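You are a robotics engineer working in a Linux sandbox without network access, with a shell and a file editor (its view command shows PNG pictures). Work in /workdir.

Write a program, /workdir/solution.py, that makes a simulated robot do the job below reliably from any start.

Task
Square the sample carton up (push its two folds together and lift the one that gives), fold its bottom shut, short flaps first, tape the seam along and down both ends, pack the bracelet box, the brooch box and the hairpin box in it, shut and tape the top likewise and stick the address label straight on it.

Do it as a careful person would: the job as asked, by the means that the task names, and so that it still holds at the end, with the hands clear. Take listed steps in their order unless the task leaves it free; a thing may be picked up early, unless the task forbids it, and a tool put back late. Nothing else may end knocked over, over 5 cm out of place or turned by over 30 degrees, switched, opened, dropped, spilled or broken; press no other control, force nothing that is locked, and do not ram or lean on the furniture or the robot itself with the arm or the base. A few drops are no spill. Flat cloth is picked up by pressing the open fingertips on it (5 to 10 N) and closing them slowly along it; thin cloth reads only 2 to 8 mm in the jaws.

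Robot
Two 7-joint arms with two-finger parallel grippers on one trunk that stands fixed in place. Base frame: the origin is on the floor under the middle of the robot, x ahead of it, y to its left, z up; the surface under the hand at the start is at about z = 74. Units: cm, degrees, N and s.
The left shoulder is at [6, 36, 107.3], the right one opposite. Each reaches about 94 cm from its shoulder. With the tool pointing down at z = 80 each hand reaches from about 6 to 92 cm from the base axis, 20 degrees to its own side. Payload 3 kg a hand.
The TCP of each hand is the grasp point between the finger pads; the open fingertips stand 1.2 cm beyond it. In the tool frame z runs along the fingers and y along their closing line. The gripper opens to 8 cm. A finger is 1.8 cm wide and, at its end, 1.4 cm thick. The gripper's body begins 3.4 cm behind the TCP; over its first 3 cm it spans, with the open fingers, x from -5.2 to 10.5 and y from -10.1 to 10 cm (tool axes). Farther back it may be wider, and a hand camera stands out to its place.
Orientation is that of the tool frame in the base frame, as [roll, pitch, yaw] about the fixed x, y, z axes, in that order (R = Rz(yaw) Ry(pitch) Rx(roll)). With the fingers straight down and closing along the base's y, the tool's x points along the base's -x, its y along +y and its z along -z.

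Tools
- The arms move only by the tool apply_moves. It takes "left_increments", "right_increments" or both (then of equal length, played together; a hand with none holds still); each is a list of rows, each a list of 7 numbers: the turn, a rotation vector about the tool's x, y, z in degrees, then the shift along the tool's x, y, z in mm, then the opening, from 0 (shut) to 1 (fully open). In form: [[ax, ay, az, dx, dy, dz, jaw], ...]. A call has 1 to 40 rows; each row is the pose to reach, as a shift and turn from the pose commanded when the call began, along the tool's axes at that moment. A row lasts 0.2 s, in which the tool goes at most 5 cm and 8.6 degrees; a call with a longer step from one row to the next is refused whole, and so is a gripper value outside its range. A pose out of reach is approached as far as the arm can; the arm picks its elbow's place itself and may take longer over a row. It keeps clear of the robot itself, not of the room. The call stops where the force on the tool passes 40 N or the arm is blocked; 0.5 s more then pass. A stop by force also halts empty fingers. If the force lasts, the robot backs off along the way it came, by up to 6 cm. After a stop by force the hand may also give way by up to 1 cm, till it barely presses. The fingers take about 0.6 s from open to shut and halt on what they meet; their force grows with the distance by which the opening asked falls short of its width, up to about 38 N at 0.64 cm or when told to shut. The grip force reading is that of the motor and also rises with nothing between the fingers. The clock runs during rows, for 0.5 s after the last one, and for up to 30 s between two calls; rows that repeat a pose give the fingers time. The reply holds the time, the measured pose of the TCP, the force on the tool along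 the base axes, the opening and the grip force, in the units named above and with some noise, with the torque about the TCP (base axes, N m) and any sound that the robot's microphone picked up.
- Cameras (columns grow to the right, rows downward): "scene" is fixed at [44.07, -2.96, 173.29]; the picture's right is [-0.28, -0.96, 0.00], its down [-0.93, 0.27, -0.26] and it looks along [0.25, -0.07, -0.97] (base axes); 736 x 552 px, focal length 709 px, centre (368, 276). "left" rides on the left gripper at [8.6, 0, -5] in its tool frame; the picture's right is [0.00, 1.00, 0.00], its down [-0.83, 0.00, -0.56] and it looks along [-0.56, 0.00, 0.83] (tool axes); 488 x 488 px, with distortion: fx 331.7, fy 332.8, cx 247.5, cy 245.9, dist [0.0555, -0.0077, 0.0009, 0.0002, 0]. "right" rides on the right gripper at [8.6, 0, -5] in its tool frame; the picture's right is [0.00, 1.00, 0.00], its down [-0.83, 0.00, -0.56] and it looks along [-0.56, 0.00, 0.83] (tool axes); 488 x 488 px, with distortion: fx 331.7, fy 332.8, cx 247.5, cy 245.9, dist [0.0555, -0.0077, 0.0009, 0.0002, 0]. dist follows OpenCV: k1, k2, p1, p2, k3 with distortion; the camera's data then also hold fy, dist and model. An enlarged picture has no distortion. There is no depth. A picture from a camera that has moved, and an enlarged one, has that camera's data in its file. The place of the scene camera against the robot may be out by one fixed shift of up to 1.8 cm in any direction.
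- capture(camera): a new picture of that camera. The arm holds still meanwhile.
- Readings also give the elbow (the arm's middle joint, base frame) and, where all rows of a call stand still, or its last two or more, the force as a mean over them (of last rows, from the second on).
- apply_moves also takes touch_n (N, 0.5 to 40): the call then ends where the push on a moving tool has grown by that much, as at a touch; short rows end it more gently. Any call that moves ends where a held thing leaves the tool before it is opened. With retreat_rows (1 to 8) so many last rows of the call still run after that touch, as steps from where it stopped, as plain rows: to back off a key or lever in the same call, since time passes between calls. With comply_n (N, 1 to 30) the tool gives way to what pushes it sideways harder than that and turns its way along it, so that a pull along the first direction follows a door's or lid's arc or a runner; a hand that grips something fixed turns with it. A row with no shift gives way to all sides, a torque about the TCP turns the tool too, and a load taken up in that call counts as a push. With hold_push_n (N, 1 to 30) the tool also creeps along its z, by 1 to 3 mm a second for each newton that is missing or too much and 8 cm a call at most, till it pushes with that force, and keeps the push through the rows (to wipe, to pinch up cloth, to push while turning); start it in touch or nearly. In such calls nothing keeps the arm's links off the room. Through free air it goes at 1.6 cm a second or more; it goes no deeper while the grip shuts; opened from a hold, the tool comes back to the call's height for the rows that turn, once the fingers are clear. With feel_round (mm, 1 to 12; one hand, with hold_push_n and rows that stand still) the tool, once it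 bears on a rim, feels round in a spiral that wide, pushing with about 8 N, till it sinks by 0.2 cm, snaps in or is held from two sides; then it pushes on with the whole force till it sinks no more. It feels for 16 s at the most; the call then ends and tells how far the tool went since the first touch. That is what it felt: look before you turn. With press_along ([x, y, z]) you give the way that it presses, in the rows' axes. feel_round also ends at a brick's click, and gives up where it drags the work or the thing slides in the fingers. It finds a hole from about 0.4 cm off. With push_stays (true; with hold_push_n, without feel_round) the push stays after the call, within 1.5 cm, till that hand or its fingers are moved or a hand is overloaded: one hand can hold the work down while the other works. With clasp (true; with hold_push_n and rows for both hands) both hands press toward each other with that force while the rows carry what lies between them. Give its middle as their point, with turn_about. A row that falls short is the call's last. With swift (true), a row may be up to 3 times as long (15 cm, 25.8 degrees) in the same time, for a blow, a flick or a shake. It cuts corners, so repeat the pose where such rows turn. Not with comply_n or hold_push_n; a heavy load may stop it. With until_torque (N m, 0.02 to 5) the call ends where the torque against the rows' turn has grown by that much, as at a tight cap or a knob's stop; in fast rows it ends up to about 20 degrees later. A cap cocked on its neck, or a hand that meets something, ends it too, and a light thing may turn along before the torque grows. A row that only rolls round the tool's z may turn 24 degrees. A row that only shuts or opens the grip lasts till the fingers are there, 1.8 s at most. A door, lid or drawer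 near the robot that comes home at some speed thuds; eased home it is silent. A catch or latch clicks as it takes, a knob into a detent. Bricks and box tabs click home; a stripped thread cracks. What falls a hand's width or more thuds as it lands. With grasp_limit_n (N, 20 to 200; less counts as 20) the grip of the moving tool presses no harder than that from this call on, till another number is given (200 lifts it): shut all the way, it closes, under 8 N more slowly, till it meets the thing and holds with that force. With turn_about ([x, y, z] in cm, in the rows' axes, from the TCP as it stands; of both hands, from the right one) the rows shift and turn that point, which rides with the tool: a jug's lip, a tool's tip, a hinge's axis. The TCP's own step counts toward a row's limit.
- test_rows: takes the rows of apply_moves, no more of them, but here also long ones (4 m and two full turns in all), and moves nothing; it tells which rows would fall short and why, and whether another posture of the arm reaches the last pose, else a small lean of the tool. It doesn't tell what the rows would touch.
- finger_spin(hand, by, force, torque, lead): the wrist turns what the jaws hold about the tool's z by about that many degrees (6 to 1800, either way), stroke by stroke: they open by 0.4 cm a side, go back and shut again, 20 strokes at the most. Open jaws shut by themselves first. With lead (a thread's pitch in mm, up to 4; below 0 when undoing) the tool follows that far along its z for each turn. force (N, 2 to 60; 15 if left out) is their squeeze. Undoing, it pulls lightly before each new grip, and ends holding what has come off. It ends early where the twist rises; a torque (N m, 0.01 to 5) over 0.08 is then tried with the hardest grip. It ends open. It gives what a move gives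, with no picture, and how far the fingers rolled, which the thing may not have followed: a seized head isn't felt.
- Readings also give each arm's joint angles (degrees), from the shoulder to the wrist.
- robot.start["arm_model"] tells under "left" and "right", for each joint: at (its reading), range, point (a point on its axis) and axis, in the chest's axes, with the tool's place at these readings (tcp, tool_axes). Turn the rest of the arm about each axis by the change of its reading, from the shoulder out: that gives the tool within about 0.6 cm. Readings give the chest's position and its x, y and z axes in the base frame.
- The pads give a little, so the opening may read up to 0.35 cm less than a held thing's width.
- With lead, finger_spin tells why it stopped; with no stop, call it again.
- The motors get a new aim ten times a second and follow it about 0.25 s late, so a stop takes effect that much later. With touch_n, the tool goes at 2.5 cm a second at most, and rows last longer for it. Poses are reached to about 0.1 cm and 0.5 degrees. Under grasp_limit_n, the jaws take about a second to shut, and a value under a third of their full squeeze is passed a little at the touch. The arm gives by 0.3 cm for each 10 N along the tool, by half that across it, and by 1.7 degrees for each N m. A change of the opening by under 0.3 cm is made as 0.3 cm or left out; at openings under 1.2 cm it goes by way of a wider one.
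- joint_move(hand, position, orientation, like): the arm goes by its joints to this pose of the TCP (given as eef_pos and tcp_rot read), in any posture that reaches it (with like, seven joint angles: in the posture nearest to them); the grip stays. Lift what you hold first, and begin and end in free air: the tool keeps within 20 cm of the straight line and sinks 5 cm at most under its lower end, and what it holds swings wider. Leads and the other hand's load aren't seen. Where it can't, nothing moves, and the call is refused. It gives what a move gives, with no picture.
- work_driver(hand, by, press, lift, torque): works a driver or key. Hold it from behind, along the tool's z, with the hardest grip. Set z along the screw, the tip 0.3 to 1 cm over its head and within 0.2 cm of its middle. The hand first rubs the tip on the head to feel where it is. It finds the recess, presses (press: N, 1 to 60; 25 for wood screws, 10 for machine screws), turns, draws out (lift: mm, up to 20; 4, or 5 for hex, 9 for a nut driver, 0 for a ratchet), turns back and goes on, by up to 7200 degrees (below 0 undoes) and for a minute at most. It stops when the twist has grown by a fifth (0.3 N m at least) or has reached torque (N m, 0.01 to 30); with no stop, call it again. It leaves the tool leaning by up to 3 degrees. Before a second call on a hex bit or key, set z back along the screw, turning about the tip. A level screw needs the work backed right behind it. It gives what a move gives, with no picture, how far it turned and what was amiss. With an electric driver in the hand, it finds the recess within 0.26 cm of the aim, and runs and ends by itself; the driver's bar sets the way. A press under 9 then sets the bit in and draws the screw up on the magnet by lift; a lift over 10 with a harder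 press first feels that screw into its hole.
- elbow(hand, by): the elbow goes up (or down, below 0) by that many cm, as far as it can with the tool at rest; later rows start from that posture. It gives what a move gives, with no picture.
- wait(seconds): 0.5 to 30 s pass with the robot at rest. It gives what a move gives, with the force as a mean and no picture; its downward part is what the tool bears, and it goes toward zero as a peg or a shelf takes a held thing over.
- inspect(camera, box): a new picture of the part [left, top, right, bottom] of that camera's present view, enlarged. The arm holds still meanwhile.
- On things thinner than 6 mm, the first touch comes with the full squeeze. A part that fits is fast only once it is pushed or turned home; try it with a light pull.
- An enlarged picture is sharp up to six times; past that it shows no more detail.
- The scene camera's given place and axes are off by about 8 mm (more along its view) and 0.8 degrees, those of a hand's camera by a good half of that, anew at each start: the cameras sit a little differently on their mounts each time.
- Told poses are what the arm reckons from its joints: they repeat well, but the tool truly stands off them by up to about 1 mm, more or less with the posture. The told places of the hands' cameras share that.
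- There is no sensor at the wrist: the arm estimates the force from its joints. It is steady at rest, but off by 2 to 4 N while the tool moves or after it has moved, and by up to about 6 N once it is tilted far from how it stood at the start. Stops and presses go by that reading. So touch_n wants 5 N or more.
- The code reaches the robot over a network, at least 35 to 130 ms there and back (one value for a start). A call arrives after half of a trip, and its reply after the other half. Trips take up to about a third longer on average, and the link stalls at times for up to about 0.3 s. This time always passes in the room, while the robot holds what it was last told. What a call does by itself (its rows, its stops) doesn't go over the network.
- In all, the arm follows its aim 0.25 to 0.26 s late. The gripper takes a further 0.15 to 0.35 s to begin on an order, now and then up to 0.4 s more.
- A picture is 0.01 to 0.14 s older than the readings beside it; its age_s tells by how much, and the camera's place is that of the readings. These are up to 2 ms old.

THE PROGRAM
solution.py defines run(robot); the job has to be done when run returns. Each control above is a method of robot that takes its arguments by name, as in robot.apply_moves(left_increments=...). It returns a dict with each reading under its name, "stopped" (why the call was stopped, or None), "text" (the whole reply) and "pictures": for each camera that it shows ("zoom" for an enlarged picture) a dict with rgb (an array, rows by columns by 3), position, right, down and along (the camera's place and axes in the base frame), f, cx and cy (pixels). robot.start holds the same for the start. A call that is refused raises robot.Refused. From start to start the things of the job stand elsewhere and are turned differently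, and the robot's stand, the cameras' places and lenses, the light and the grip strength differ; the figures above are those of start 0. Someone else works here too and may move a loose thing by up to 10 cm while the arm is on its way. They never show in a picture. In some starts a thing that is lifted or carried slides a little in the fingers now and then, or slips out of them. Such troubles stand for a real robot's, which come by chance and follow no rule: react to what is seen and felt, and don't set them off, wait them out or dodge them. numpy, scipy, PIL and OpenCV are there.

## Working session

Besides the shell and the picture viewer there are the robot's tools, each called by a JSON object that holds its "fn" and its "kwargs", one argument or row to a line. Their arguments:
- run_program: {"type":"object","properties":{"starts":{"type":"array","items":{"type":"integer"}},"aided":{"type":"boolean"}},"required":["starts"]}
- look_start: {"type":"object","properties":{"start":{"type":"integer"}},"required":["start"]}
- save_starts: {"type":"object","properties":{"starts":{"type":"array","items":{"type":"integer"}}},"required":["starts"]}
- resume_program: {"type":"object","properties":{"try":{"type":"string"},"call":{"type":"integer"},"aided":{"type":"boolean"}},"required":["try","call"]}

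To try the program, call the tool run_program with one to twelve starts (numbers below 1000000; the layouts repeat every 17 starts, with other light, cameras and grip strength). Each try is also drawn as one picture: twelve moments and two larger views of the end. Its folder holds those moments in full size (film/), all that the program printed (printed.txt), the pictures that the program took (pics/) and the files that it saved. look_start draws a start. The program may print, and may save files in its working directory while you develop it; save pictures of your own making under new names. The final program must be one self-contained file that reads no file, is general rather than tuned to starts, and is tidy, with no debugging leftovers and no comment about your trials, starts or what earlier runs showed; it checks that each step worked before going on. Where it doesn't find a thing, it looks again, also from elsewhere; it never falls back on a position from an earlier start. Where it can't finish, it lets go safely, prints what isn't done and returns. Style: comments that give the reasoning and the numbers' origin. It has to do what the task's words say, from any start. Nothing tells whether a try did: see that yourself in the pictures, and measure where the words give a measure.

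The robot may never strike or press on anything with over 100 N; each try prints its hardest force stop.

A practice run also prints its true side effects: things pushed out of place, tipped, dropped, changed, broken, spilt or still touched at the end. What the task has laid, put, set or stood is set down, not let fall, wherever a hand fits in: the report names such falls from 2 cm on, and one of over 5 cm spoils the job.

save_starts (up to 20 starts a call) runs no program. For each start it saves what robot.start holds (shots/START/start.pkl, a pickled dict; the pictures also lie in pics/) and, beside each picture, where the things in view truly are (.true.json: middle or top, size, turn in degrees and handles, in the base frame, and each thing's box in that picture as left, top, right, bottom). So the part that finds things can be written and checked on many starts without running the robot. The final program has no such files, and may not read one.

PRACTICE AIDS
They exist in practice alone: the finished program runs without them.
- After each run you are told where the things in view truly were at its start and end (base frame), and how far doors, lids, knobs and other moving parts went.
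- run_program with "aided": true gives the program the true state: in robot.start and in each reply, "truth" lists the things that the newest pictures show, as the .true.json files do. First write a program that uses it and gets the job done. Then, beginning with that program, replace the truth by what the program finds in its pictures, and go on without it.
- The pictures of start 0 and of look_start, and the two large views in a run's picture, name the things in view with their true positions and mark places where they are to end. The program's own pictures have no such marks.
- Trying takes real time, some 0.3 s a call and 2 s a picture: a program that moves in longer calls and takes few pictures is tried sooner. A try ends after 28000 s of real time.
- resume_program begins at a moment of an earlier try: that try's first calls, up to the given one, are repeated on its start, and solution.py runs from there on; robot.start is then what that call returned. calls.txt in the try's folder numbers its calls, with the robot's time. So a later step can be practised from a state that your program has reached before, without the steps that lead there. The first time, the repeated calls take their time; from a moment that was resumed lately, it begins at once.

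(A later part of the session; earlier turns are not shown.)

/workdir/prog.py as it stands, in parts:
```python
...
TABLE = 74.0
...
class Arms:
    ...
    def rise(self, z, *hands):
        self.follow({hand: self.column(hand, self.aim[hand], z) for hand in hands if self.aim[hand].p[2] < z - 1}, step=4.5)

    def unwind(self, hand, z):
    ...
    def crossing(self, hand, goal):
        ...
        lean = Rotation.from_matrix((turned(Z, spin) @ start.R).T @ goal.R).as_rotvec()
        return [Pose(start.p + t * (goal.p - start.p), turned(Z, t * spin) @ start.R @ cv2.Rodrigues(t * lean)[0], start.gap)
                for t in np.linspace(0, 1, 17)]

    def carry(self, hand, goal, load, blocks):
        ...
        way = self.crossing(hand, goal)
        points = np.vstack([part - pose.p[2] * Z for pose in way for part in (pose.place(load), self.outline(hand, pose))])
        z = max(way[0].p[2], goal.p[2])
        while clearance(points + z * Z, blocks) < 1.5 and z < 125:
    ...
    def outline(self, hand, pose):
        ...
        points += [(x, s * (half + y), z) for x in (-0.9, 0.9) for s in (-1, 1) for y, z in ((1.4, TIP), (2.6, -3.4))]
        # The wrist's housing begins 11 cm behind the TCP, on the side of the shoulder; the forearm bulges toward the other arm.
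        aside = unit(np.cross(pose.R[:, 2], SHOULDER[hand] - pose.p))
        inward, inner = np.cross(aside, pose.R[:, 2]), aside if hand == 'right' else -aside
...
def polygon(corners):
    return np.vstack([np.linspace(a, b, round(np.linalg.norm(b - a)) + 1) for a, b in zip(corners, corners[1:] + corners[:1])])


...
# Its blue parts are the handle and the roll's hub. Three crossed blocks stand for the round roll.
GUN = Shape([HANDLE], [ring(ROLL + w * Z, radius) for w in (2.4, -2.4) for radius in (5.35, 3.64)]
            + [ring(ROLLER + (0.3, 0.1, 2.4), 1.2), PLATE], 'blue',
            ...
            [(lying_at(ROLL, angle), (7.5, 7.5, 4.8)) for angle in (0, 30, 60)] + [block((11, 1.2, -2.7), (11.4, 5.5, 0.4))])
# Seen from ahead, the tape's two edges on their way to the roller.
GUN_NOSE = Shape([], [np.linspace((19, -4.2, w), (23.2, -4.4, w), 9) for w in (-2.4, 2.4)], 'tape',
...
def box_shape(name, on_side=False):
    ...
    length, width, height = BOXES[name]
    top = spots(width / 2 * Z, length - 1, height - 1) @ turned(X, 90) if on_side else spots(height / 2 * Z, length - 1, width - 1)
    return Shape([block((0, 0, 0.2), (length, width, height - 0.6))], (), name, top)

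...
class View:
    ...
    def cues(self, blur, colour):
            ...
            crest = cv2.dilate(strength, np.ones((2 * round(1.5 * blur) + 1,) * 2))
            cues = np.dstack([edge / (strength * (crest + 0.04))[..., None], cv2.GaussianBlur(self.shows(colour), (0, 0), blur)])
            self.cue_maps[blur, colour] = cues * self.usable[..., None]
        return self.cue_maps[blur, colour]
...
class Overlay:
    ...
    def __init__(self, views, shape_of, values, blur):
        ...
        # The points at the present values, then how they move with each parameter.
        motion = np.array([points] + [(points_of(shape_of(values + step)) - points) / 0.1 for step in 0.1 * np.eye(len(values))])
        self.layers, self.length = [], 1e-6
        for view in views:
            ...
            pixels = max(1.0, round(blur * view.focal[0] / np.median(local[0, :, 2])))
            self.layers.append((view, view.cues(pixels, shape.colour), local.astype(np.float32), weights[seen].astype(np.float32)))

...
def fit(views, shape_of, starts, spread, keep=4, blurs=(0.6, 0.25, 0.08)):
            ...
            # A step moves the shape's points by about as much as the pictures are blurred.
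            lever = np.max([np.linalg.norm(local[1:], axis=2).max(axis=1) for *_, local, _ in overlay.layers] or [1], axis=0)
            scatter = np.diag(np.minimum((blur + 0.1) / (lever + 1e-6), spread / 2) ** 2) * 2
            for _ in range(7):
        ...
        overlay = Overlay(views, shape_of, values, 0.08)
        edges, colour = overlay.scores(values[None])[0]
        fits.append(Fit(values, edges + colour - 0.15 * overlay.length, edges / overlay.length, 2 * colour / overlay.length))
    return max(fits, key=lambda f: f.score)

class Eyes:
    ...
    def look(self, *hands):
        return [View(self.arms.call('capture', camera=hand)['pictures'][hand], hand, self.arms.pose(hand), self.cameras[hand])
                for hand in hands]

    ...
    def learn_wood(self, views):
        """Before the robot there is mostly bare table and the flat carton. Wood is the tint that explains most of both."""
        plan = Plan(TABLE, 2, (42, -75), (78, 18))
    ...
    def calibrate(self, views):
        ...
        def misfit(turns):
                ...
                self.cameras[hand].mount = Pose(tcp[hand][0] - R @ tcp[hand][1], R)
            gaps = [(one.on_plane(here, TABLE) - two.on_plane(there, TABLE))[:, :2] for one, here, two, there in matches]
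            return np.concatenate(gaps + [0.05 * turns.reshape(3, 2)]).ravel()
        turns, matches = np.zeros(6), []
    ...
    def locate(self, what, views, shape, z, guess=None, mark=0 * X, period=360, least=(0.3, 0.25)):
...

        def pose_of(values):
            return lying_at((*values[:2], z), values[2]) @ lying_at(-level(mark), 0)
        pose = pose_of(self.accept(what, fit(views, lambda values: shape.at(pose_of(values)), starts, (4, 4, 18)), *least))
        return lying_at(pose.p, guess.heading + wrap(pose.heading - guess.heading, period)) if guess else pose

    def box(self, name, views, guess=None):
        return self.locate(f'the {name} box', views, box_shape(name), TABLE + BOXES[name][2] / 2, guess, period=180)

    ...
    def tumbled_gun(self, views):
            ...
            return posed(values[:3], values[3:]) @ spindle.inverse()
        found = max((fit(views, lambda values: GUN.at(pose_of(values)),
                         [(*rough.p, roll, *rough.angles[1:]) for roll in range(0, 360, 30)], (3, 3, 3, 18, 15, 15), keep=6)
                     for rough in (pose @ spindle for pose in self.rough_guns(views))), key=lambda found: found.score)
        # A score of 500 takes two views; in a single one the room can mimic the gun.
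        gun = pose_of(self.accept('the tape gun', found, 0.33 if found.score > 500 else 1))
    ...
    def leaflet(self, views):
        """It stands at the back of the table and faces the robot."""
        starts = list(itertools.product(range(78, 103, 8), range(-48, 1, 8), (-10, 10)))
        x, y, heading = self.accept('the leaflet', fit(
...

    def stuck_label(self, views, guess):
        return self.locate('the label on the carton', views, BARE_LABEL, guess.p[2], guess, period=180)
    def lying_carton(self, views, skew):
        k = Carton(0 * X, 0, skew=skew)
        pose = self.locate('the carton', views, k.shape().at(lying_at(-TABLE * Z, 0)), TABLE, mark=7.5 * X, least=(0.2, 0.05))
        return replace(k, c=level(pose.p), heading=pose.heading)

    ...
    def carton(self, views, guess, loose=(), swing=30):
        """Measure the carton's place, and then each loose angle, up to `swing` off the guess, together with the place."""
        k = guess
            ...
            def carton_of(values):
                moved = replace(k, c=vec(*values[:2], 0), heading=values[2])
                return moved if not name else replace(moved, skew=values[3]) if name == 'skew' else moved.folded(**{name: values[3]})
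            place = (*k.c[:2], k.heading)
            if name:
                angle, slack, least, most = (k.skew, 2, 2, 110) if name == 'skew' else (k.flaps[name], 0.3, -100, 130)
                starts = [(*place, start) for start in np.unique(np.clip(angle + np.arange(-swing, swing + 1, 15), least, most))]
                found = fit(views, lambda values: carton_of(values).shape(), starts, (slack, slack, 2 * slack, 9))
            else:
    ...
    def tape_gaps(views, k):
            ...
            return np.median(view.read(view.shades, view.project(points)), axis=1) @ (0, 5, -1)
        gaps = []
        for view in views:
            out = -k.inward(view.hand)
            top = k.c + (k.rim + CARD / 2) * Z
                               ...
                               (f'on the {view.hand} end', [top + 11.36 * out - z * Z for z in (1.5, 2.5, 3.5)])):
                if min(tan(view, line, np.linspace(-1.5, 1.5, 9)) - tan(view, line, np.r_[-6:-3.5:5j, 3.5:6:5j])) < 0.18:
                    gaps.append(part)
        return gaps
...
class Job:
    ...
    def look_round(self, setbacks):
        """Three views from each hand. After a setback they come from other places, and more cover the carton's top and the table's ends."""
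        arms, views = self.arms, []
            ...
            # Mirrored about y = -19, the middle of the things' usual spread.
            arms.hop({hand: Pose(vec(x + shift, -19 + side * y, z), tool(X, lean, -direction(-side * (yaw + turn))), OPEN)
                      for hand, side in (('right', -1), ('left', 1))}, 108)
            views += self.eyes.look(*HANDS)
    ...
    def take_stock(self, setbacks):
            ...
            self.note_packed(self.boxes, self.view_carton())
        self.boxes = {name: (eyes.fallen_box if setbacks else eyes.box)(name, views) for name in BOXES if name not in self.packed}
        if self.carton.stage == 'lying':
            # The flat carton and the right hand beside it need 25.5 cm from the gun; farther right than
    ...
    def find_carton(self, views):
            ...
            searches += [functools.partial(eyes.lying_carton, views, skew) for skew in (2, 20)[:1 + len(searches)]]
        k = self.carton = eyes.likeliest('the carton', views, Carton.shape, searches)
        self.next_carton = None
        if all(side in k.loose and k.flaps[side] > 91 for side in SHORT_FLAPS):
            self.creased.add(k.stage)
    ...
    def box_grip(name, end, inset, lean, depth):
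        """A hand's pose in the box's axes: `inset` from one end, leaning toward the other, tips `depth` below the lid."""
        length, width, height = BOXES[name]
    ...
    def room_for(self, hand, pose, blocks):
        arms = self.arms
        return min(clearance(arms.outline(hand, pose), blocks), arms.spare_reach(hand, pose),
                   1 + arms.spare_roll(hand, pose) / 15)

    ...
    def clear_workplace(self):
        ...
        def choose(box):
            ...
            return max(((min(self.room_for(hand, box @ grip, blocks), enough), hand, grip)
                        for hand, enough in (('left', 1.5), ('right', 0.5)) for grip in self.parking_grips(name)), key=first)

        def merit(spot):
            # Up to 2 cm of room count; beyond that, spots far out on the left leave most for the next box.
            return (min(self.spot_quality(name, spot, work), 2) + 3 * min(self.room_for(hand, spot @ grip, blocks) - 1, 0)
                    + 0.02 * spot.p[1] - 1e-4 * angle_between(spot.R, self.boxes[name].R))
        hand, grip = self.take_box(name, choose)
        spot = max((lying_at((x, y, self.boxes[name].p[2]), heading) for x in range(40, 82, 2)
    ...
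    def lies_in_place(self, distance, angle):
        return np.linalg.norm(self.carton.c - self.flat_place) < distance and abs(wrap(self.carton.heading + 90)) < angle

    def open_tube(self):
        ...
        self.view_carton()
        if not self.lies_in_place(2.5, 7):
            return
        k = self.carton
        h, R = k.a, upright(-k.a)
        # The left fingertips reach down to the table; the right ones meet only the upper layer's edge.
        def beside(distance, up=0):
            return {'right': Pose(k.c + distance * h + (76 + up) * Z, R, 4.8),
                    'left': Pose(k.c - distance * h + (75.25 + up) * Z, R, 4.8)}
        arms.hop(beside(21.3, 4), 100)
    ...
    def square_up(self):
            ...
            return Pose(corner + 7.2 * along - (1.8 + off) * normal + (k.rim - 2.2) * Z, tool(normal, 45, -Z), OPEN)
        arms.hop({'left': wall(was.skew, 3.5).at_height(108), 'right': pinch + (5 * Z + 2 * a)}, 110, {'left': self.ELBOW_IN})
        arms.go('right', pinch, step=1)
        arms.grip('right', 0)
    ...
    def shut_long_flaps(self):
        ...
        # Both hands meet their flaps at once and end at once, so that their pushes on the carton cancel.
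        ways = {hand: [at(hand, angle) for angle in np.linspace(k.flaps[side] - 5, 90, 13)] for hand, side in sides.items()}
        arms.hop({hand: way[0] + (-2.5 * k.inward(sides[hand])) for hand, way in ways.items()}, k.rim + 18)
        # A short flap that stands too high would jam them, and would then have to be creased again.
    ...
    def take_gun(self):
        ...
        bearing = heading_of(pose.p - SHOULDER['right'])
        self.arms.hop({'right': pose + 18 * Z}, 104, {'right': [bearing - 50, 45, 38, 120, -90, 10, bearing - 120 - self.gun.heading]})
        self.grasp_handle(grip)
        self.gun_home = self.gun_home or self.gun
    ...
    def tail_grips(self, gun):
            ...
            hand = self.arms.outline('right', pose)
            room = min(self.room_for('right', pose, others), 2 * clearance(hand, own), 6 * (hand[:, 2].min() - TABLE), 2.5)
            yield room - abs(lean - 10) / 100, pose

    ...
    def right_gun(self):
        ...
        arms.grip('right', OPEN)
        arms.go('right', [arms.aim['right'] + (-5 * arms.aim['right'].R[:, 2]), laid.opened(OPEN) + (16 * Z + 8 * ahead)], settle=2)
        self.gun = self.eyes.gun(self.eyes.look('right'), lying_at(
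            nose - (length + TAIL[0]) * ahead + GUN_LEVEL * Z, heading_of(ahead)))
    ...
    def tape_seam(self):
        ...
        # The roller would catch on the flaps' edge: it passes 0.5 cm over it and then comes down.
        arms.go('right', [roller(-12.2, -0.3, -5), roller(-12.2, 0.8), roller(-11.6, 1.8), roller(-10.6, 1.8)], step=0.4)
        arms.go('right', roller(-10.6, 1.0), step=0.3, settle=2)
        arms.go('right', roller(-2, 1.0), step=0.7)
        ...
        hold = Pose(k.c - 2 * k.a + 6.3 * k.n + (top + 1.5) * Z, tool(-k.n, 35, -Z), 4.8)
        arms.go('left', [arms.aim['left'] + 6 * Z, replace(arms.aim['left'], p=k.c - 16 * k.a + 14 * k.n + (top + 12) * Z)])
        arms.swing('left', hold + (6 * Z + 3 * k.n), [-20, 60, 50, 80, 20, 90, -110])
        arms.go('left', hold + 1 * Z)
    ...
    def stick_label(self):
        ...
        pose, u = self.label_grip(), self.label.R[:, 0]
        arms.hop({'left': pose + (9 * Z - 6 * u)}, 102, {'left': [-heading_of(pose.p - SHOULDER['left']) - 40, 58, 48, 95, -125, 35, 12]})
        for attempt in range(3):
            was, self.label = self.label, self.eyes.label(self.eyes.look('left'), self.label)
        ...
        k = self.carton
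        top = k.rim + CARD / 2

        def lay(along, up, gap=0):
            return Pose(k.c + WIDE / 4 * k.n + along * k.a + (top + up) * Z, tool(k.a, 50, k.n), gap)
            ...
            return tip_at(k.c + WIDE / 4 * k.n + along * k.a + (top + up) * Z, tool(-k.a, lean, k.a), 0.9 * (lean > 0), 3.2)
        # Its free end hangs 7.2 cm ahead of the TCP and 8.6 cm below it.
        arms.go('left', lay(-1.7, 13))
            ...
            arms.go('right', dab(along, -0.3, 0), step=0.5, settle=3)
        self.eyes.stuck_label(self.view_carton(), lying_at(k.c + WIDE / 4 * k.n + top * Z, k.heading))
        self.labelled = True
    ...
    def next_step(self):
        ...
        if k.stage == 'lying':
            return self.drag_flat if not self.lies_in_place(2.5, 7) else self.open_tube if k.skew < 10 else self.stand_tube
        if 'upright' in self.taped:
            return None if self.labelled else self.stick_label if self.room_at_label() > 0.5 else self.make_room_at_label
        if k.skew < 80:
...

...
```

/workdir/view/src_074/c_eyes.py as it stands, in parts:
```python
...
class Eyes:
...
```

```bash
cd /workdir; cp prog.py view/prog_before_wrap.py; PYTHONPATH=tools python3 - <<'E'
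from ed import Ed
with Ed('a_base') as f:
    f.sub("""        self.follow({hand: self.column(hand, self.aim[hand], z) for hand in hands if self.aim[hand].p[2] < z - 1}, step=4.5)
""","""        low = [hand for hand in hands if self.aim[hand].p[2] < z - 1]
        self.follow({hand: self.column(hand, self.aim[hand], z) for hand in low}, step=4.5)
""")
    f.sub("""start.R @ cv2.Rodrigues(t * lean)[0], start.gap)
                for t in np.linspace(0, 1, 17)]""","""start.R @ cv2.Rodrigues(t * lean)[0],
                     start.gap) for t in np.linspace(0, 1, 17)]""")
    f.sub("""for pose in way for part in (pose.place(load), self.outline(hand, pose))])""","""for pose in way
                            for part in (pose.place(load), self.outline(hand, pose))])""")
    f.sub("""on the side of the shoulder; the forearm bulges toward the other arm.""","""on the side of the shoulder;
        # the forearm bulges toward the other arm.""")
with Ed('b_things') as f:
    f.sub("""round(np.linalg.norm(b - a)) + 1) for a, b in zip(corners""","""round(np.linalg.norm(b - a)) + 1)
                      for a, b in zip(corners""")
    f.span("GUN = Shape([HANDLE]","# Seen from ahead","""GUN = Shape(blocks=[HANDLE],
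            lines=[ring(ROLL + w * Z, radius) for w in (2.4, -2.4) for radius in (5.35, 3.64)]
            + [ring(ROLLER + (0.3, 0.1, 2.4), 1.2), PLATE],
            colour='blue',
            spots=np.vstack([spots(ROLL + 2.4 * Z, 4.4, 4.4, 4)]
                            + [spots(out * Z, 10, 1, 4) @ turned(X, angle)
                               for angle, out in ((0, 1.25), (90, 1.02), (180, 1.25), (270, 1.02))]),
            covers=[(lying_at(ROLL, angle), (7.5, 7.5, 4.8)) for angle in (0, 30, 60)]
            + [block((11, 1.2, -2.7), (11.4, 5.5, 0.4))])
""")
    f.sub("""    top = spots(width / 2 * Z, length - 1, height - 1) @ turned(X, 90) if on_side else spots(height / 2 * Z, length - 1, width - 1)
""","""    if on_side:
        top = spots(width / 2 * Z, length - 1, height - 1) @ turned(X, 90)
    else:
        top = spots(height / 2 * Z, length - 1, width - 1)
""")
with Ed('c_eyes') as f:
    f.sub("""[..., None], cv2.GaussianBlur(self.shows(colour), (0, 0), blur)])""","""[..., None],
                              cv2.GaussianBlur(self.shows(colour), (0, 0), blur)])""")
    f.sub("""- points) / 0.1 for step in 0.1 * np.eye(len(values))])""","""- points) / 0.1
                                      for step in 0.1 * np.eye(len(values))])""")
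    f.sub("""view.cues(pixels, shape.colour), local.astype(np.float32), weights[seen].astype(np.float32)))""","""view.cues(pixels, shape.colour), np.float32(local), np.float32(weights[seen])))""")
    f.sub("""            lever = np.max([np.linalg.norm(local[1:], axis=2).max(axis=1) for *_, local, _ in overlay.layers] or [1], axis=0)
""","""            levers = [np.linalg.norm(local[1:], axis=2).max(axis=1) for *_, local, _ in overlay.layers]
            lever = np.max(levers or [1], axis=0)
""")
    f.sub("""        edges, colour = overlay.scores(values[None])[0]
        fits.append(Fit(values, edges + colour - 0.15 * overlay.length, edges / overlay.length, 2 * colour / overlay.length))
""","""        (edges, colour), length = overlay.scores(values[None])[0], overlay.length
        fits.append(Fit(values, edges + colour - 0.15 * length, edges / length, 2 * colour / length))
""")
    f.sub("""        return [View(self.arms.call('capture', camera=hand)['pictures'][hand], hand, self.arms.pose(hand), self.cameras[hand])
""","""        arms = self.arms
        return [View(arms.call('capture', camera=hand)['pictures'][hand], hand, arms.pose(hand), self.cameras[hand])
""")
    f.sub("""Before the robot there is mostly bare table and the flat carton. Wood is the tint that explains most of both.""","""Before the robot lie mostly bare table and the flat carton. Wood is the tint that explains most of both.""")
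    f.sub("""[:, :2] for one, here, two, there in matches]""","""[:, :2]
                    for one, here, two, there in matches]""")
    f.sub("""        pose = pose_of(self.accept(what, fit(views, lambda values: shape.at(pose_of(values)), starts, (4, 4, 18)), *least))
""","""        found = fit(views, lambda values: shape.at(pose_of(values)), starts, (4, 4, 18))
        pose = pose_of(self.accept(what, found, *least))
""")
    f.span("        found = max((fit(views, lambda values: GUN.at(pose_of(values)),","        # A score of 500","""
        def refined(rough):
            starts = [(*rough.p, roll, *rough.angles[1:]) for roll in range(0, 360, 30)]
            return fit(views, lambda values: GUN.at(pose_of(values)), starts, (3, 3, 3, 18, 15, 15), keep=6)
        found = max((refined(pose @ spindle) for pose in self.rough_guns(views)), key=lambda found: found.score)
""")
    f.span("        starts = list(itertools.product(range(78, 103, 8)","    def stuck_label","""        def pose_of(values):
            return lying_at((*values[:2], TABLE), values[2])
        starts = list(itertools.product(range(78, 103, 8), range(-48, 1, 8), (-10, 10)))
        found = fit(views, lambda values: LEAFLET.at(pose_of(values)), starts, (4, 4, 10), keep=8)
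        return pose_of(self.accept('the leaflet', found, 0.15))

""")
    f.sub("""        pose = self.locate('the carton', views, k.shape().at(lying_at(-TABLE * Z, 0)), TABLE, mark=7.5 * X, least=(0.2, 0.05))
""","""        shape = k.shape().at(lying_at(-TABLE * Z, 0))
        pose = self.locate('the carton', views, shape, TABLE, mark=7.5 * X, least=(0.2, 0.05))
""")
    f.sub("Measure the carton's place, and then each loose angle, up to `swing` off the guess, together with the place.","Measure the carton's place, and then, together with it, each loose angle up to `swing` off the guess.")
    f.sub("""                return moved if not name else replace(moved, skew=values[3]) if name == 'skew' else moved.folded(**{name: values[3]})
""","""                if name == 'skew':
                    return replace(moved, skew=values[3])
                return moved.folded(**{name: values[3]}) if name else moved
""")
    f.sub("""                starts = [(*place, start) for start in np.unique(np.clip(angle + np.arange(-swing, swing + 1, 15), least, most))]
""","""                angles = np.unique(np.clip(angle + np.arange(-swing, swing + 1, 15), least, most))
                starts = [(*place, start) for start in angles]
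""")
    f.sub("""                if min(tan(view, line, np.linspace(-1.5, 1.5, 9)) - tan(view, line, np.r_[-6:-3.5:5j, 3.5:6:5j])) < 0.18:
""","""                if min(tan(view, line, middle) - tan(view, line, beside)) < 0.18:
""")
    f.sub("""        gaps = []
        for view in views:
            out =""","""        gaps, middle, beside = [], np.linspace(-1.5, 1.5, 9), np.r_[np.linspace(-6, -3.5, 5), np.linspace(3.5, 6, 5)]
        for view in views:
            out =""")
with Ed('d_job') as f:
    f.sub("""Three views from each hand. After a setback they come from other places, and more cover the carton's top and the table's ends.\"\"\"""","""Three views from each hand.

        After a setback they come from other places, and three more cover the carton's top and the table's ends.
        \"\"\"""")
    f.sub("""tool(X, lean, -direction(-side * (yaw + turn))), OPEN)
                      for hand""","""tool(X, lean, -direction(-side * (yaw + turn))),
                                 OPEN) for hand""")
    f.sub("""        self.boxes = {name: (eyes.fallen_box if setbacks else eyes.box)(name, views) for name in BOXES if name not in self.packed}
""","""        find_box = eyes.fallen_box if setbacks else eyes.box
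        self.boxes = {name: find_box(name, views) for name in BOXES if name not in self.packed}
""")
    f.sub("A hand's pose in the box's axes: `inset` from one end, leaning toward the other, tips `depth` below the lid.","A hand's pose in the box's axes: `inset` from one end, leaning to the other, tips `depth` below the lid.")
    f.sub("""                        for hand, enough in (('left', 1.5), ('right', 0.5)) for grip in self.parking_grips(name)), key=first)""","""                        for hand, enough in (('left', 1.5), ('right', 0.5))
                        for grip in self.parking_grips(name)), key=first)""")
    f.sub("""            return (min(self.spot_quality(name, spot, work), 2) + 3 * min(self.room_for(hand, spot @ grip, blocks) - 1, 0)
""","""            return (min(self.spot_quality(name, spot, work), 2)
                    + 3 * min(self.room_for(hand, spot @ grip, blocks) - 1, 0)
""")
    f.sub("""        return np.linalg.norm(self.carton.c - self.flat_place) < distance and abs(wrap(self.carton.heading + 90)) < angle
""","""        k = self.carton
        return np.linalg.norm(k.c - self.flat_place) < distance and abs(wrap(k.heading + 90)) < angle
""")
    f.sub("""'right': pinch + (5 * Z + 2 * a)}, 110, {'left': self.ELBOW_IN})""","""'right': pinch + (5 * Z + 2 * a)}, 110,
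                 {'left': self.ELBOW_IN})""")
    f.sub("""90, 13)] for hand, side in sides.items()}""","""90, 13)]
                for hand, side in sides.items()}""")
    f.sub("""        self.arms.hop({'right': pose + 18 * Z}, 104, {'right': [bearing - 50, 45, 38, 120, -90, 10, bearing - 120 - self.gun.heading]})
""","""        posture = [bearing - 50, 45, 38, 120, -90, 10, bearing - 120 - self.gun.heading]
        self.arms.hop({'right': pose + 18 * Z}, 104, {'right': posture})
""")
    f.sub("""            room = min(self.room_for('right', pose, others), 2 * clearance(hand, own), 6 * (hand[:, 2].min() - TABLE), 2.5)
""","""            over_table = hand[:, 2].min() - TABLE
            room = min(self.room_for('right', pose, others), 2 * clearance(hand, own), 6 * over_table, 2.5)
""")
    f.sub("""arms.aim['right'].R[:, 2]), laid.opened(OPEN)""","""arms.aim['right'].R[:, 2]),
                          laid.opened(OPEN)""")
    f.sub("""roller(-11.6, 1.8), roller(-10.6, 1.8)], step=0.4)""","""roller(-11.6, 1.8), roller(-10.6, 1.8)],
                step=0.4)""")
    f.sub("""[arms.aim['left'] + 6 * Z, replace(""","""[arms.aim['left'] + 6 * Z,
                         replace(""")
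    f.sub("""        arms.hop({'left': pose + (9 * Z - 6 * u)}, 102, {'left': [-heading_of(pose.p - SHOULDER['left']) - 40, 58, 48, 95, -125, 35, 12]})
""","""        # With the elbow out, the wrist can hold the hand this flat.
        posture = [-heading_of(pose.p - SHOULDER['left']) - 40, 58, 48, 95, -125, 35, 12]
        arms.hop({'left': pose + (9 * Z - 6 * u)}, 102, {'left': posture})
""")
    f.span("        top = k.rim + CARD / 2\n\n        def lay(","        # Its free end hangs","""        middle = k.c + WIDE / 4 * k.n + (k.rim + CARD / 2) * Z

        def lay(along, up, gap=0):
            return Pose(middle + along * k.a + up * Z, tool(k.a, 50, k.n), gap)

        def dab(along, up, lean):
            return tip_at(middle + along * k.a + up * Z, tool(-k.a, lean, k.a), 0.9 * (lean > 0), 3.2)
""")
    f.sub("lying_at(k.c + WIDE / 4 * k.n + top * Z, k.heading))","lying_at(middle, k.heading))")
    f.sub("""            return self.drag_flat if not self.lies_in_place(2.5, 7) else self.open_tube if k.skew < 10 else self.stand_tube
        if 'upright' in self.taped:
            return None if self.labelled else self.stick_label if self.room_at_label() > 0.5 else self.make_room_at_label
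""","""            if not self.lies_in_place(2.5, 7):
                return self.drag_flat
            return self.open_tube if k.skew < 10 else self.stand_tube
        if self.labelled:
            return None
        if 'upright' in self.taped:
            return self.stick_label if self.room_at_label() > 0.5 else self.make_room_at_label
""")
    f.sub("""== [], 'sticking the label on': self.labelled}""","""== [],
                 'sticking the label on': self.labelled}""")
E
python3 -c "import dev"; awk 'length>120 {print FILENAME": "FNR": "$0}' src/*.py | cut -c1-175; python3 - <<'E'
import sys; sys.path.insert(0,'/workdir/tools')
from vis import *
e=P.Eyes(None); d=load(sorted(glob.glob('runs/113_start144/looks/*_survey.pkl'))[0],e); vs=d['views']; e.calibrate(vs); e.find_table(vs)
print([ (fmt(c.mount.p,2),fmt(rotvec(c.mount.R),2)) for c in e.cameras.values()])
print(e.label(vs).p, e.leaflet(vs).p, e.fallen_gun(vs).p, e.lying_carton(vs,2).c, e.fallen_box('brooch',vs).p)
e,_=eyes_for('113_start139')
for n in ('0524','0749','0286'):
    d=load(f'runs/113_start139/looks/{n}_carton.pkl',e); k=e.carton(d['views'],d['guess']); print(e.tape_gaps(d['views'],k))
f=[f for f in sorted(glob.glob('runs/113_start139/looks/*_carton.pkl')) if pickle.load(open(f,'rb'))['step'].startswith('crease')][-1]
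d=load(f,e); k=e.carton(d['views'],d['guess'],('left','skew')); print(dev.show(k),e.tape_gaps(d['views'],k))
E
```

```text
[('[-0.45 0.17 0.55]', '[-0.02 -0.04 -0.02]'), ('[-0.21 -0.37 -0.10]', '[0.22 0.11 0.60]')]
[77.41  0.65 81.5 ] [ 83.9 -40.   74. ] [ 48.46 -76.54  76.9 ] [ 61.45 -36.06   0.  ] [65.09  2.06 75.8 ]
[]
[]
[]
upr [55.0 -15.4] h-59.7 sk93 l96 r100 n-71 f-71 ['on the seam', 'on the left end', 'on the seam', 'on the right end']
```

```bash
cd /workdir && cat tools/full.sh && cat tools/bad.sh && wc -l src/*.py
```

```text
#!/bin/bash
# full.sh [until[:n]] [most setbacks]
printf "import sys; sys.path.insert(0,'/workdir')\nimport dev\ndef run(robot): dev.drive(robot,until='$1',most=${2:-3})\n" > /workdir/solution.py
cd /workdir; python3 -c "import dev"
#!/bin/bash
# bad.sh run_glob: only the troubles
for r in $(ls -d /workdir/runs/$1* | sort -V); do echo "== $(basename $r) $(grep -c ^STEP $r/log.txt) steps; $(grep ^STEP $r/log.txt | tail -1); $(tail -1 $r/log.txt | cut -c1-80)"; grep -E "^!!|passed its limit" $r/log.txt | cut -c1-${2:-170} | head -${3:-12}; done
   372 src/a_base.py
   212 src/b_things.py
   488 src/c_eyes.py
  1042 src/d_job.py
  2114 total
```

```bash
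cd /workdir && tools/full.sh "" 6 && cat solution.py && cp -r src view/src_117
```

```text
import sys; sys.path.insert(0,'/workdir')
import dev
def run(robot): dev.drive(robot,until='',most=6)
```

{"fn": "run_program", "kwargs": {
  "starts": [145,146,147,148,149,150,151,152,153,154,155,156],
  "aided": true
}}

```text
start 145: the program ran to its end; ended at 1224 s after 524 calls; force stops 0; side effects: none; picture: runs/118_start145/film.png
truly, at the start (base frame, cm): bracelet box middle [67.8, -0.3, 75.6], turned -85.0 degrees; sample carton inside top [72.3, -15.2, 81.8], turned -159.0 degrees; brooch box middle [64.7, 12.2, 75.8], turned 116.0 degrees; hairpin box middle [65.9, 22.2, 75.5], turned -113.0 degrees; address label middle [91.0, 11.4, 81.5], turned -78.0 degrees; sample carton right wall middle [56.5, -25.8, 74.4], turned to 2.0 degrees (shut 90.0, open 0.0); sample carton back wall middle [59.8, -24.5, 75.1], turned to 178.0 degrees (shut 90.0, open 0.0); sample carton right bottom flap middle [53.6, -18.1, 74.4], turned to -0.0 degrees (shut 90.0, open 0.0); sample carton right top flap middle [59.5, -33.4, 74.4], turned to -0.0 degrees (shut 90.0, open 0.0); sample carton back bottom flap middle [56.7, -16.4, 75.1], turned to 0.0 degrees (shut 90.0, open 0.0); sample carton back top flap middle [62.9, -32.5, 75.1], turned to 0.0 degrees (shut 90.0, open 0.0); sample carton front bottom flap middle [70.7, -11.0, 74.2], turned to 0.0 degrees (shut 90.0, open 0.0); sample carton front top flap middle [76.9, -27.2, 74.2], turned to 0.0 degrees (shut 90.0, open 0.0); sample carton left wall middle [77.1, -17.8, 74.8], turned to 2.0 degrees (shut 90.0, open 0.0)
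truly, at the end (base frame, cm): sample carton middle [52.6, -21.8, 79.0], turned -41.0 degrees; bracelet box middle [45.6, 28.3, 75.6], turned -101.0 degrees; sample carton inside top [47.6, -27.5, 74.8], turned -41.0 degrees; brooch box middle [47.1, -30.1, 76.4], turned 65.0 degrees; hairpin box middle [50.1, -25.8, 76.4], turned 61.0 degrees; address label middle [91.0, 11.4, 81.5], turned -78.0 degrees; sample carton right top flap middle [56.2, -35.1, 87.2], turned to 0.2 degrees (shut 90.0, open 0.0); sample carton right wall middle [56.2, -35.1, 79.0], turned to 87.4 degrees (shut 90.0, open 0.0); sample carton back top flap middle [40.5, -36.5, 84.6], turned to -77.2 degrees (shut 90.0, open 0.0); sample carton front top flap middle [55.0, -19.0, 85.0], turned to -72.2 degrees (shut 90.0, open 0.0); blue tape gun middle [77.8, -54.1, 76.9], turned -4.0 degrees; sample carton right bottom flap middle [53.2, -32.7, 74.6], turned to 90.3 degrees (shut 90.0, open 0.0); sample carton back wall middle [43.0, -33.7, 79.0], turned to 92.6 degrees (shut 90.0, open 0.0); sample carton left top flap middle [39.3, -20.3, 87.2], turned to -1.0 degrees (shut 90.0, open 0.0); sample carton back bottom flap middle [45.5, -30.9, 74.2], turned to 90.4 degrees (shut 90.0, open 0.0); sample carton front bottom flap middle [50.1, -24.6, 74.2], turned to 90.4 degrees (shut 90.0, open 0.0)
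truly, parts that move: sample carton right wall turns from 90 (shut) to 0 (open) degrees: 2 at the start, 2 to 107.7 on the way, 87.4 at the end; sample carton back wall turns from 90 (shut) to 0 (open) degrees: 178 at the start, 72.3 to 178 on the way, 92.6 at the end; sample carton right bottom flap turns from 90 (shut) to 0 (open) degrees: -0 at the start, -0.1 to 157.2 on the way, 90.3 at the end; sample carton right top flap turns from 90 (shut) to 0 (open) degrees: -0 at the start, -0 to 0.2 on the way, 0.2 at the end; sample carton back bottom flap turns from 90 (shut) to 0 (open) degrees: 0 at the start, -6.8 to 90.6 on the way, 90.4 at the end; sample carton back top flap turns from 90 (shut) to 0 (open) degrees: 0 at the start, -148.1 to 2.4 on the way, -77.2 at the end; sample carton front bottom flap turns from 90 (shut) to 0 (open) degrees: 0 at the start, -0.5 to 90.6 on the way, 90.4 at the end; sample carton front top flap turns from 90 (shut) to 0 (open) degrees: 0 at the start, -139.5 to 2.1 on the way, -72.2 at the end
Setback: the carton is not to be seen
Setback: the right hand fell short of its pose
Setback: the right hand fell short of its pose
Setback: the right hand fell short of its pose
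Setback: the right hand fell short of its pose
Setback: the right hand fell short of its pose
Setback: stopped in row 6 (left hand): the held thing left the tool; the commanded pose is now the measured one

start 146: the program ran to its end; ended at 984 s after 417 calls; force stops 0; side effects: none; picture: runs/118_start146/film.png
truly, at the start (base frame, cm): sample carton middle [64.6, -25.4, 74.2], turned -94.0 degrees; bracelet box middle [73.5, -1.5, 75.6], turned -75.0 degrees; sample carton inside top [60.4, -25.1, 81.8], turned -94.0 degrees; brooch box middle [65.2, 13.9, 75.8], turned -99.0 degrees; hairpin box middle [51.2, -7.2, 75.5], turned 92.0 degrees; address label middle [84.9, 8.6, 81.5], turned -89.0 degrees; sample carton left bottom flap middle [56.6, -21.3, 74.8], turned to 0.0 degrees (shut 90.0, open 0.0); sample carton front bottom flap middle [56.0, -24.8, 74.2], turned to 0.0 degrees (shut 90.0, open 0.0); sample carton back bottom flap middle [55.0, -39.7, 75.1], turned to 0.0 degrees (shut 90.0, open 0.0); sample carton left wall middle [64.8, -21.9, 74.8], turned to 2.0 degrees (shut 90.0, open 0.0); sample carton back wall middle [63.6, -40.3, 75.1], turned to 178.0 degrees (shut 90.0, open 0.0); sample carton left top flap middle [73.1, -22.4, 74.8], turned to 0.0 degrees (shut 90.0, open 0.0); sample carton front top flap middle [73.2, -25.9, 74.2], turned to 0.0 degrees (shut 90.0, open 0.0); sample carton back top flap middle [72.2, -40.9, 75.1], turned to 0.0 degrees (shut 90.0, open 0.0); label feeder middle [87.5, 8.7, 77.7], turned -89.0 degrees
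truly, at the end (base frame, cm): sample carton middle [61.0, -10.3, 79.0], turned -59.0 degrees; address label middle [58.0, -12.6, 84.0], turned -150.0 degrees; sample carton right top flap middle [58.3, -21.0, 83.0], turned to 96.8 degrees (shut 90.0, open 0.0); sample carton back top flap middle [51.5, -16.8, 83.8], turned to 90.4 degrees (shut 90.0, open 0.0); blue tape gun middle [61.4, -59.5, 76.9], turned 14.0 degrees; sample carton right wall middle [60.4, -24.2, 79.0], turned to 87.4 degrees (shut 90.0, open 0.0); sample carton back wall middle [48.2, -18.8, 79.0], turned to 92.6 degrees (shut 90.0, open 0.0); sample carton front top flap middle [57.8, -12.3, 83.8], turned to 90.4 degrees (shut 90.0, open 0.0); sample carton left top flap middle [50.9, -8.2, 83.2], turned to 93.4 degrees (shut 90.0, open 0.0)
truly, parts that move: sample carton left bottom flap turns from 90 (shut) to 0 (open) degrees: 0 at the start, 0 to 146.2 on the way, 89.7 at the end; sample carton front bottom flap turns from 90 (shut) to 0 (open) degrees: 0 at the start, -0.5 to 90.4 on the way, 90 at the end; sample carton back bottom flap turns from 90 (shut) to 0 (open) degrees: 0 at the start, -6.9 to 90.5 on the way, 90 at the end; sample carton left wall turns from 90 (shut) to 0 (open) degrees: 2 at the start, 2 to 107.3 on the way, 87.4 at the end; sample carton back wall turns from 90 (shut) to 0 (open) degrees: 178 at the start, 72.7 to 178 on the way, 92.6 at the end; sample carton left top flap turns from 90 (shut) to 0 (open) degrees: 0 at the start, -1 to 153.5 on the way, 93.4 at the end; sample carton front top flap turns from 90 (shut) to 0 (open) degrees: 0 at the start, -138.8 to 90.4 on the way, 90.4 at the end; sample carton back top flap turns from 90 (shut) to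 0 (open) degrees: 0 at the start, -149.6 to 90.5 on the way, 90.4 at the end

start 147: the program ran to its end; ended at 1160 s after 513 calls; force stops 0; side effects: none; picture: runs/118_start147/film.png
truly, at the start (base frame, cm): sample carton middle [76.6, -21.5, 74.2], turned -99.0 degrees; bracelet box middle [74.1, -0.4, 75.6], turned -32.0 degrees; sample carton inside top [72.4, -20.9, 81.8], turned -99.0 degrees; brooch box middle [62.7, -3.1, 75.8], turned 94.0 degrees; hairpin box middle [73.9, 14.4, 75.5], turned -169.0 degrees; address label middle [88.4, 9.3, 81.5], turned -98.0 degrees; sample carton back bottom flap middle [65.8, -35.1, 75.1], turned to 0.0 degrees (shut 90.0, open 0.0); sample carton right bottom flap middle [65.6, -38.6, 74.4], turned to -0.0 degrees (shut 90.0, open 0.0); sample carton front bottom flap middle [68.0, -20.2, 74.2], turned to 0.0 degrees (shut 90.0, open 0.0); sample carton left bottom flap middle [69.0, -16.8, 74.8], turned to 0.0 degrees (shut 90.0, open 0.0); sample carton back wall middle [74.3, -36.4, 75.1], turned to 178.0 degrees (shut 90.0, open 0.0)
truly, at the end (base frame, cm): sample carton middle [61.1, -10.6, 79.0], turned -59.0 degrees; address label middle [57.7, -12.6, 84.0], turned -149.0 degrees; sample carton right top flap middle [58.4, -21.3, 83.2], turned to 93.6 degrees (shut 90.0, open 0.0); sample carton back top flap middle [51.6, -17.2, 83.8], turned to 90.3 degrees (shut 90.0, open 0.0); sample carton right wall middle [60.6, -24.4, 79.0], turned to 87.4 degrees (shut 90.0, open 0.0); sample carton back wall middle [48.4, -19.1, 79.0], turned to 92.6 degrees (shut 90.0, open 0.0); sample carton front top flap middle [57.9, -12.6, 83.8], turned to 90.4 degrees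 (shut 90.0, open 0.0); sample carton left top flap middle [51.1, -8.5, 83.1], turned to 95.3 degrees (shut 90.0, open 0.0)
truly, parts that move: sample carton back bottom flap turns from 90 (shut) to 0 (open) degrees: 0 at the start, -6.7 to 90.5 on the way, 90 at the end; sample carton right bottom flap turns from 90 (shut) to 0 (open) degrees: -0 at the start, -0 to 159 on the way, 89.9 at the end; sample carton front bottom flap turns from 90 (shut) to 0 (open) degrees: 0 at the start, -0.2 to 90.4 on the way, 90 at the end; sample carton left bottom flap turns from 90 (shut) to 0 (open) degrees: 0 at the start, 0 to 147.1 on the way, 89.7 at the end; sample carton back wall turns from 90 (shut) to 0 (open) degrees: 178 at the start, 72.8 to 178 on the way, 92.6 at the end; sample carton right wall turns from 90 (shut) to 0 (open) degrees: 2 at the start, 2 to 107.2 on the way, 87.4 at the end; sample carton right top flap turns from 90 (shut) to 0 (open) degrees: -0 at the start, -0 to 154.5 on the way, 93.6 at the end; sample carton back top flap turns from 90 (shut) to 0 (open) degrees: 0 at the start, -148 to 90.4 on the way, 90.3 at the end
Setback: stopped in row 6 (right hand): the held thing left the tool; the commanded pose is now the measured one
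Setback: stopped in row 30 (left hand): the held thing left the tool; the commanded pose is now the measured one

start 148: the program ran to its end; ended at 1327 s after 583 calls; force stops 0; side effects: none; picture: runs/118_start148/film.png
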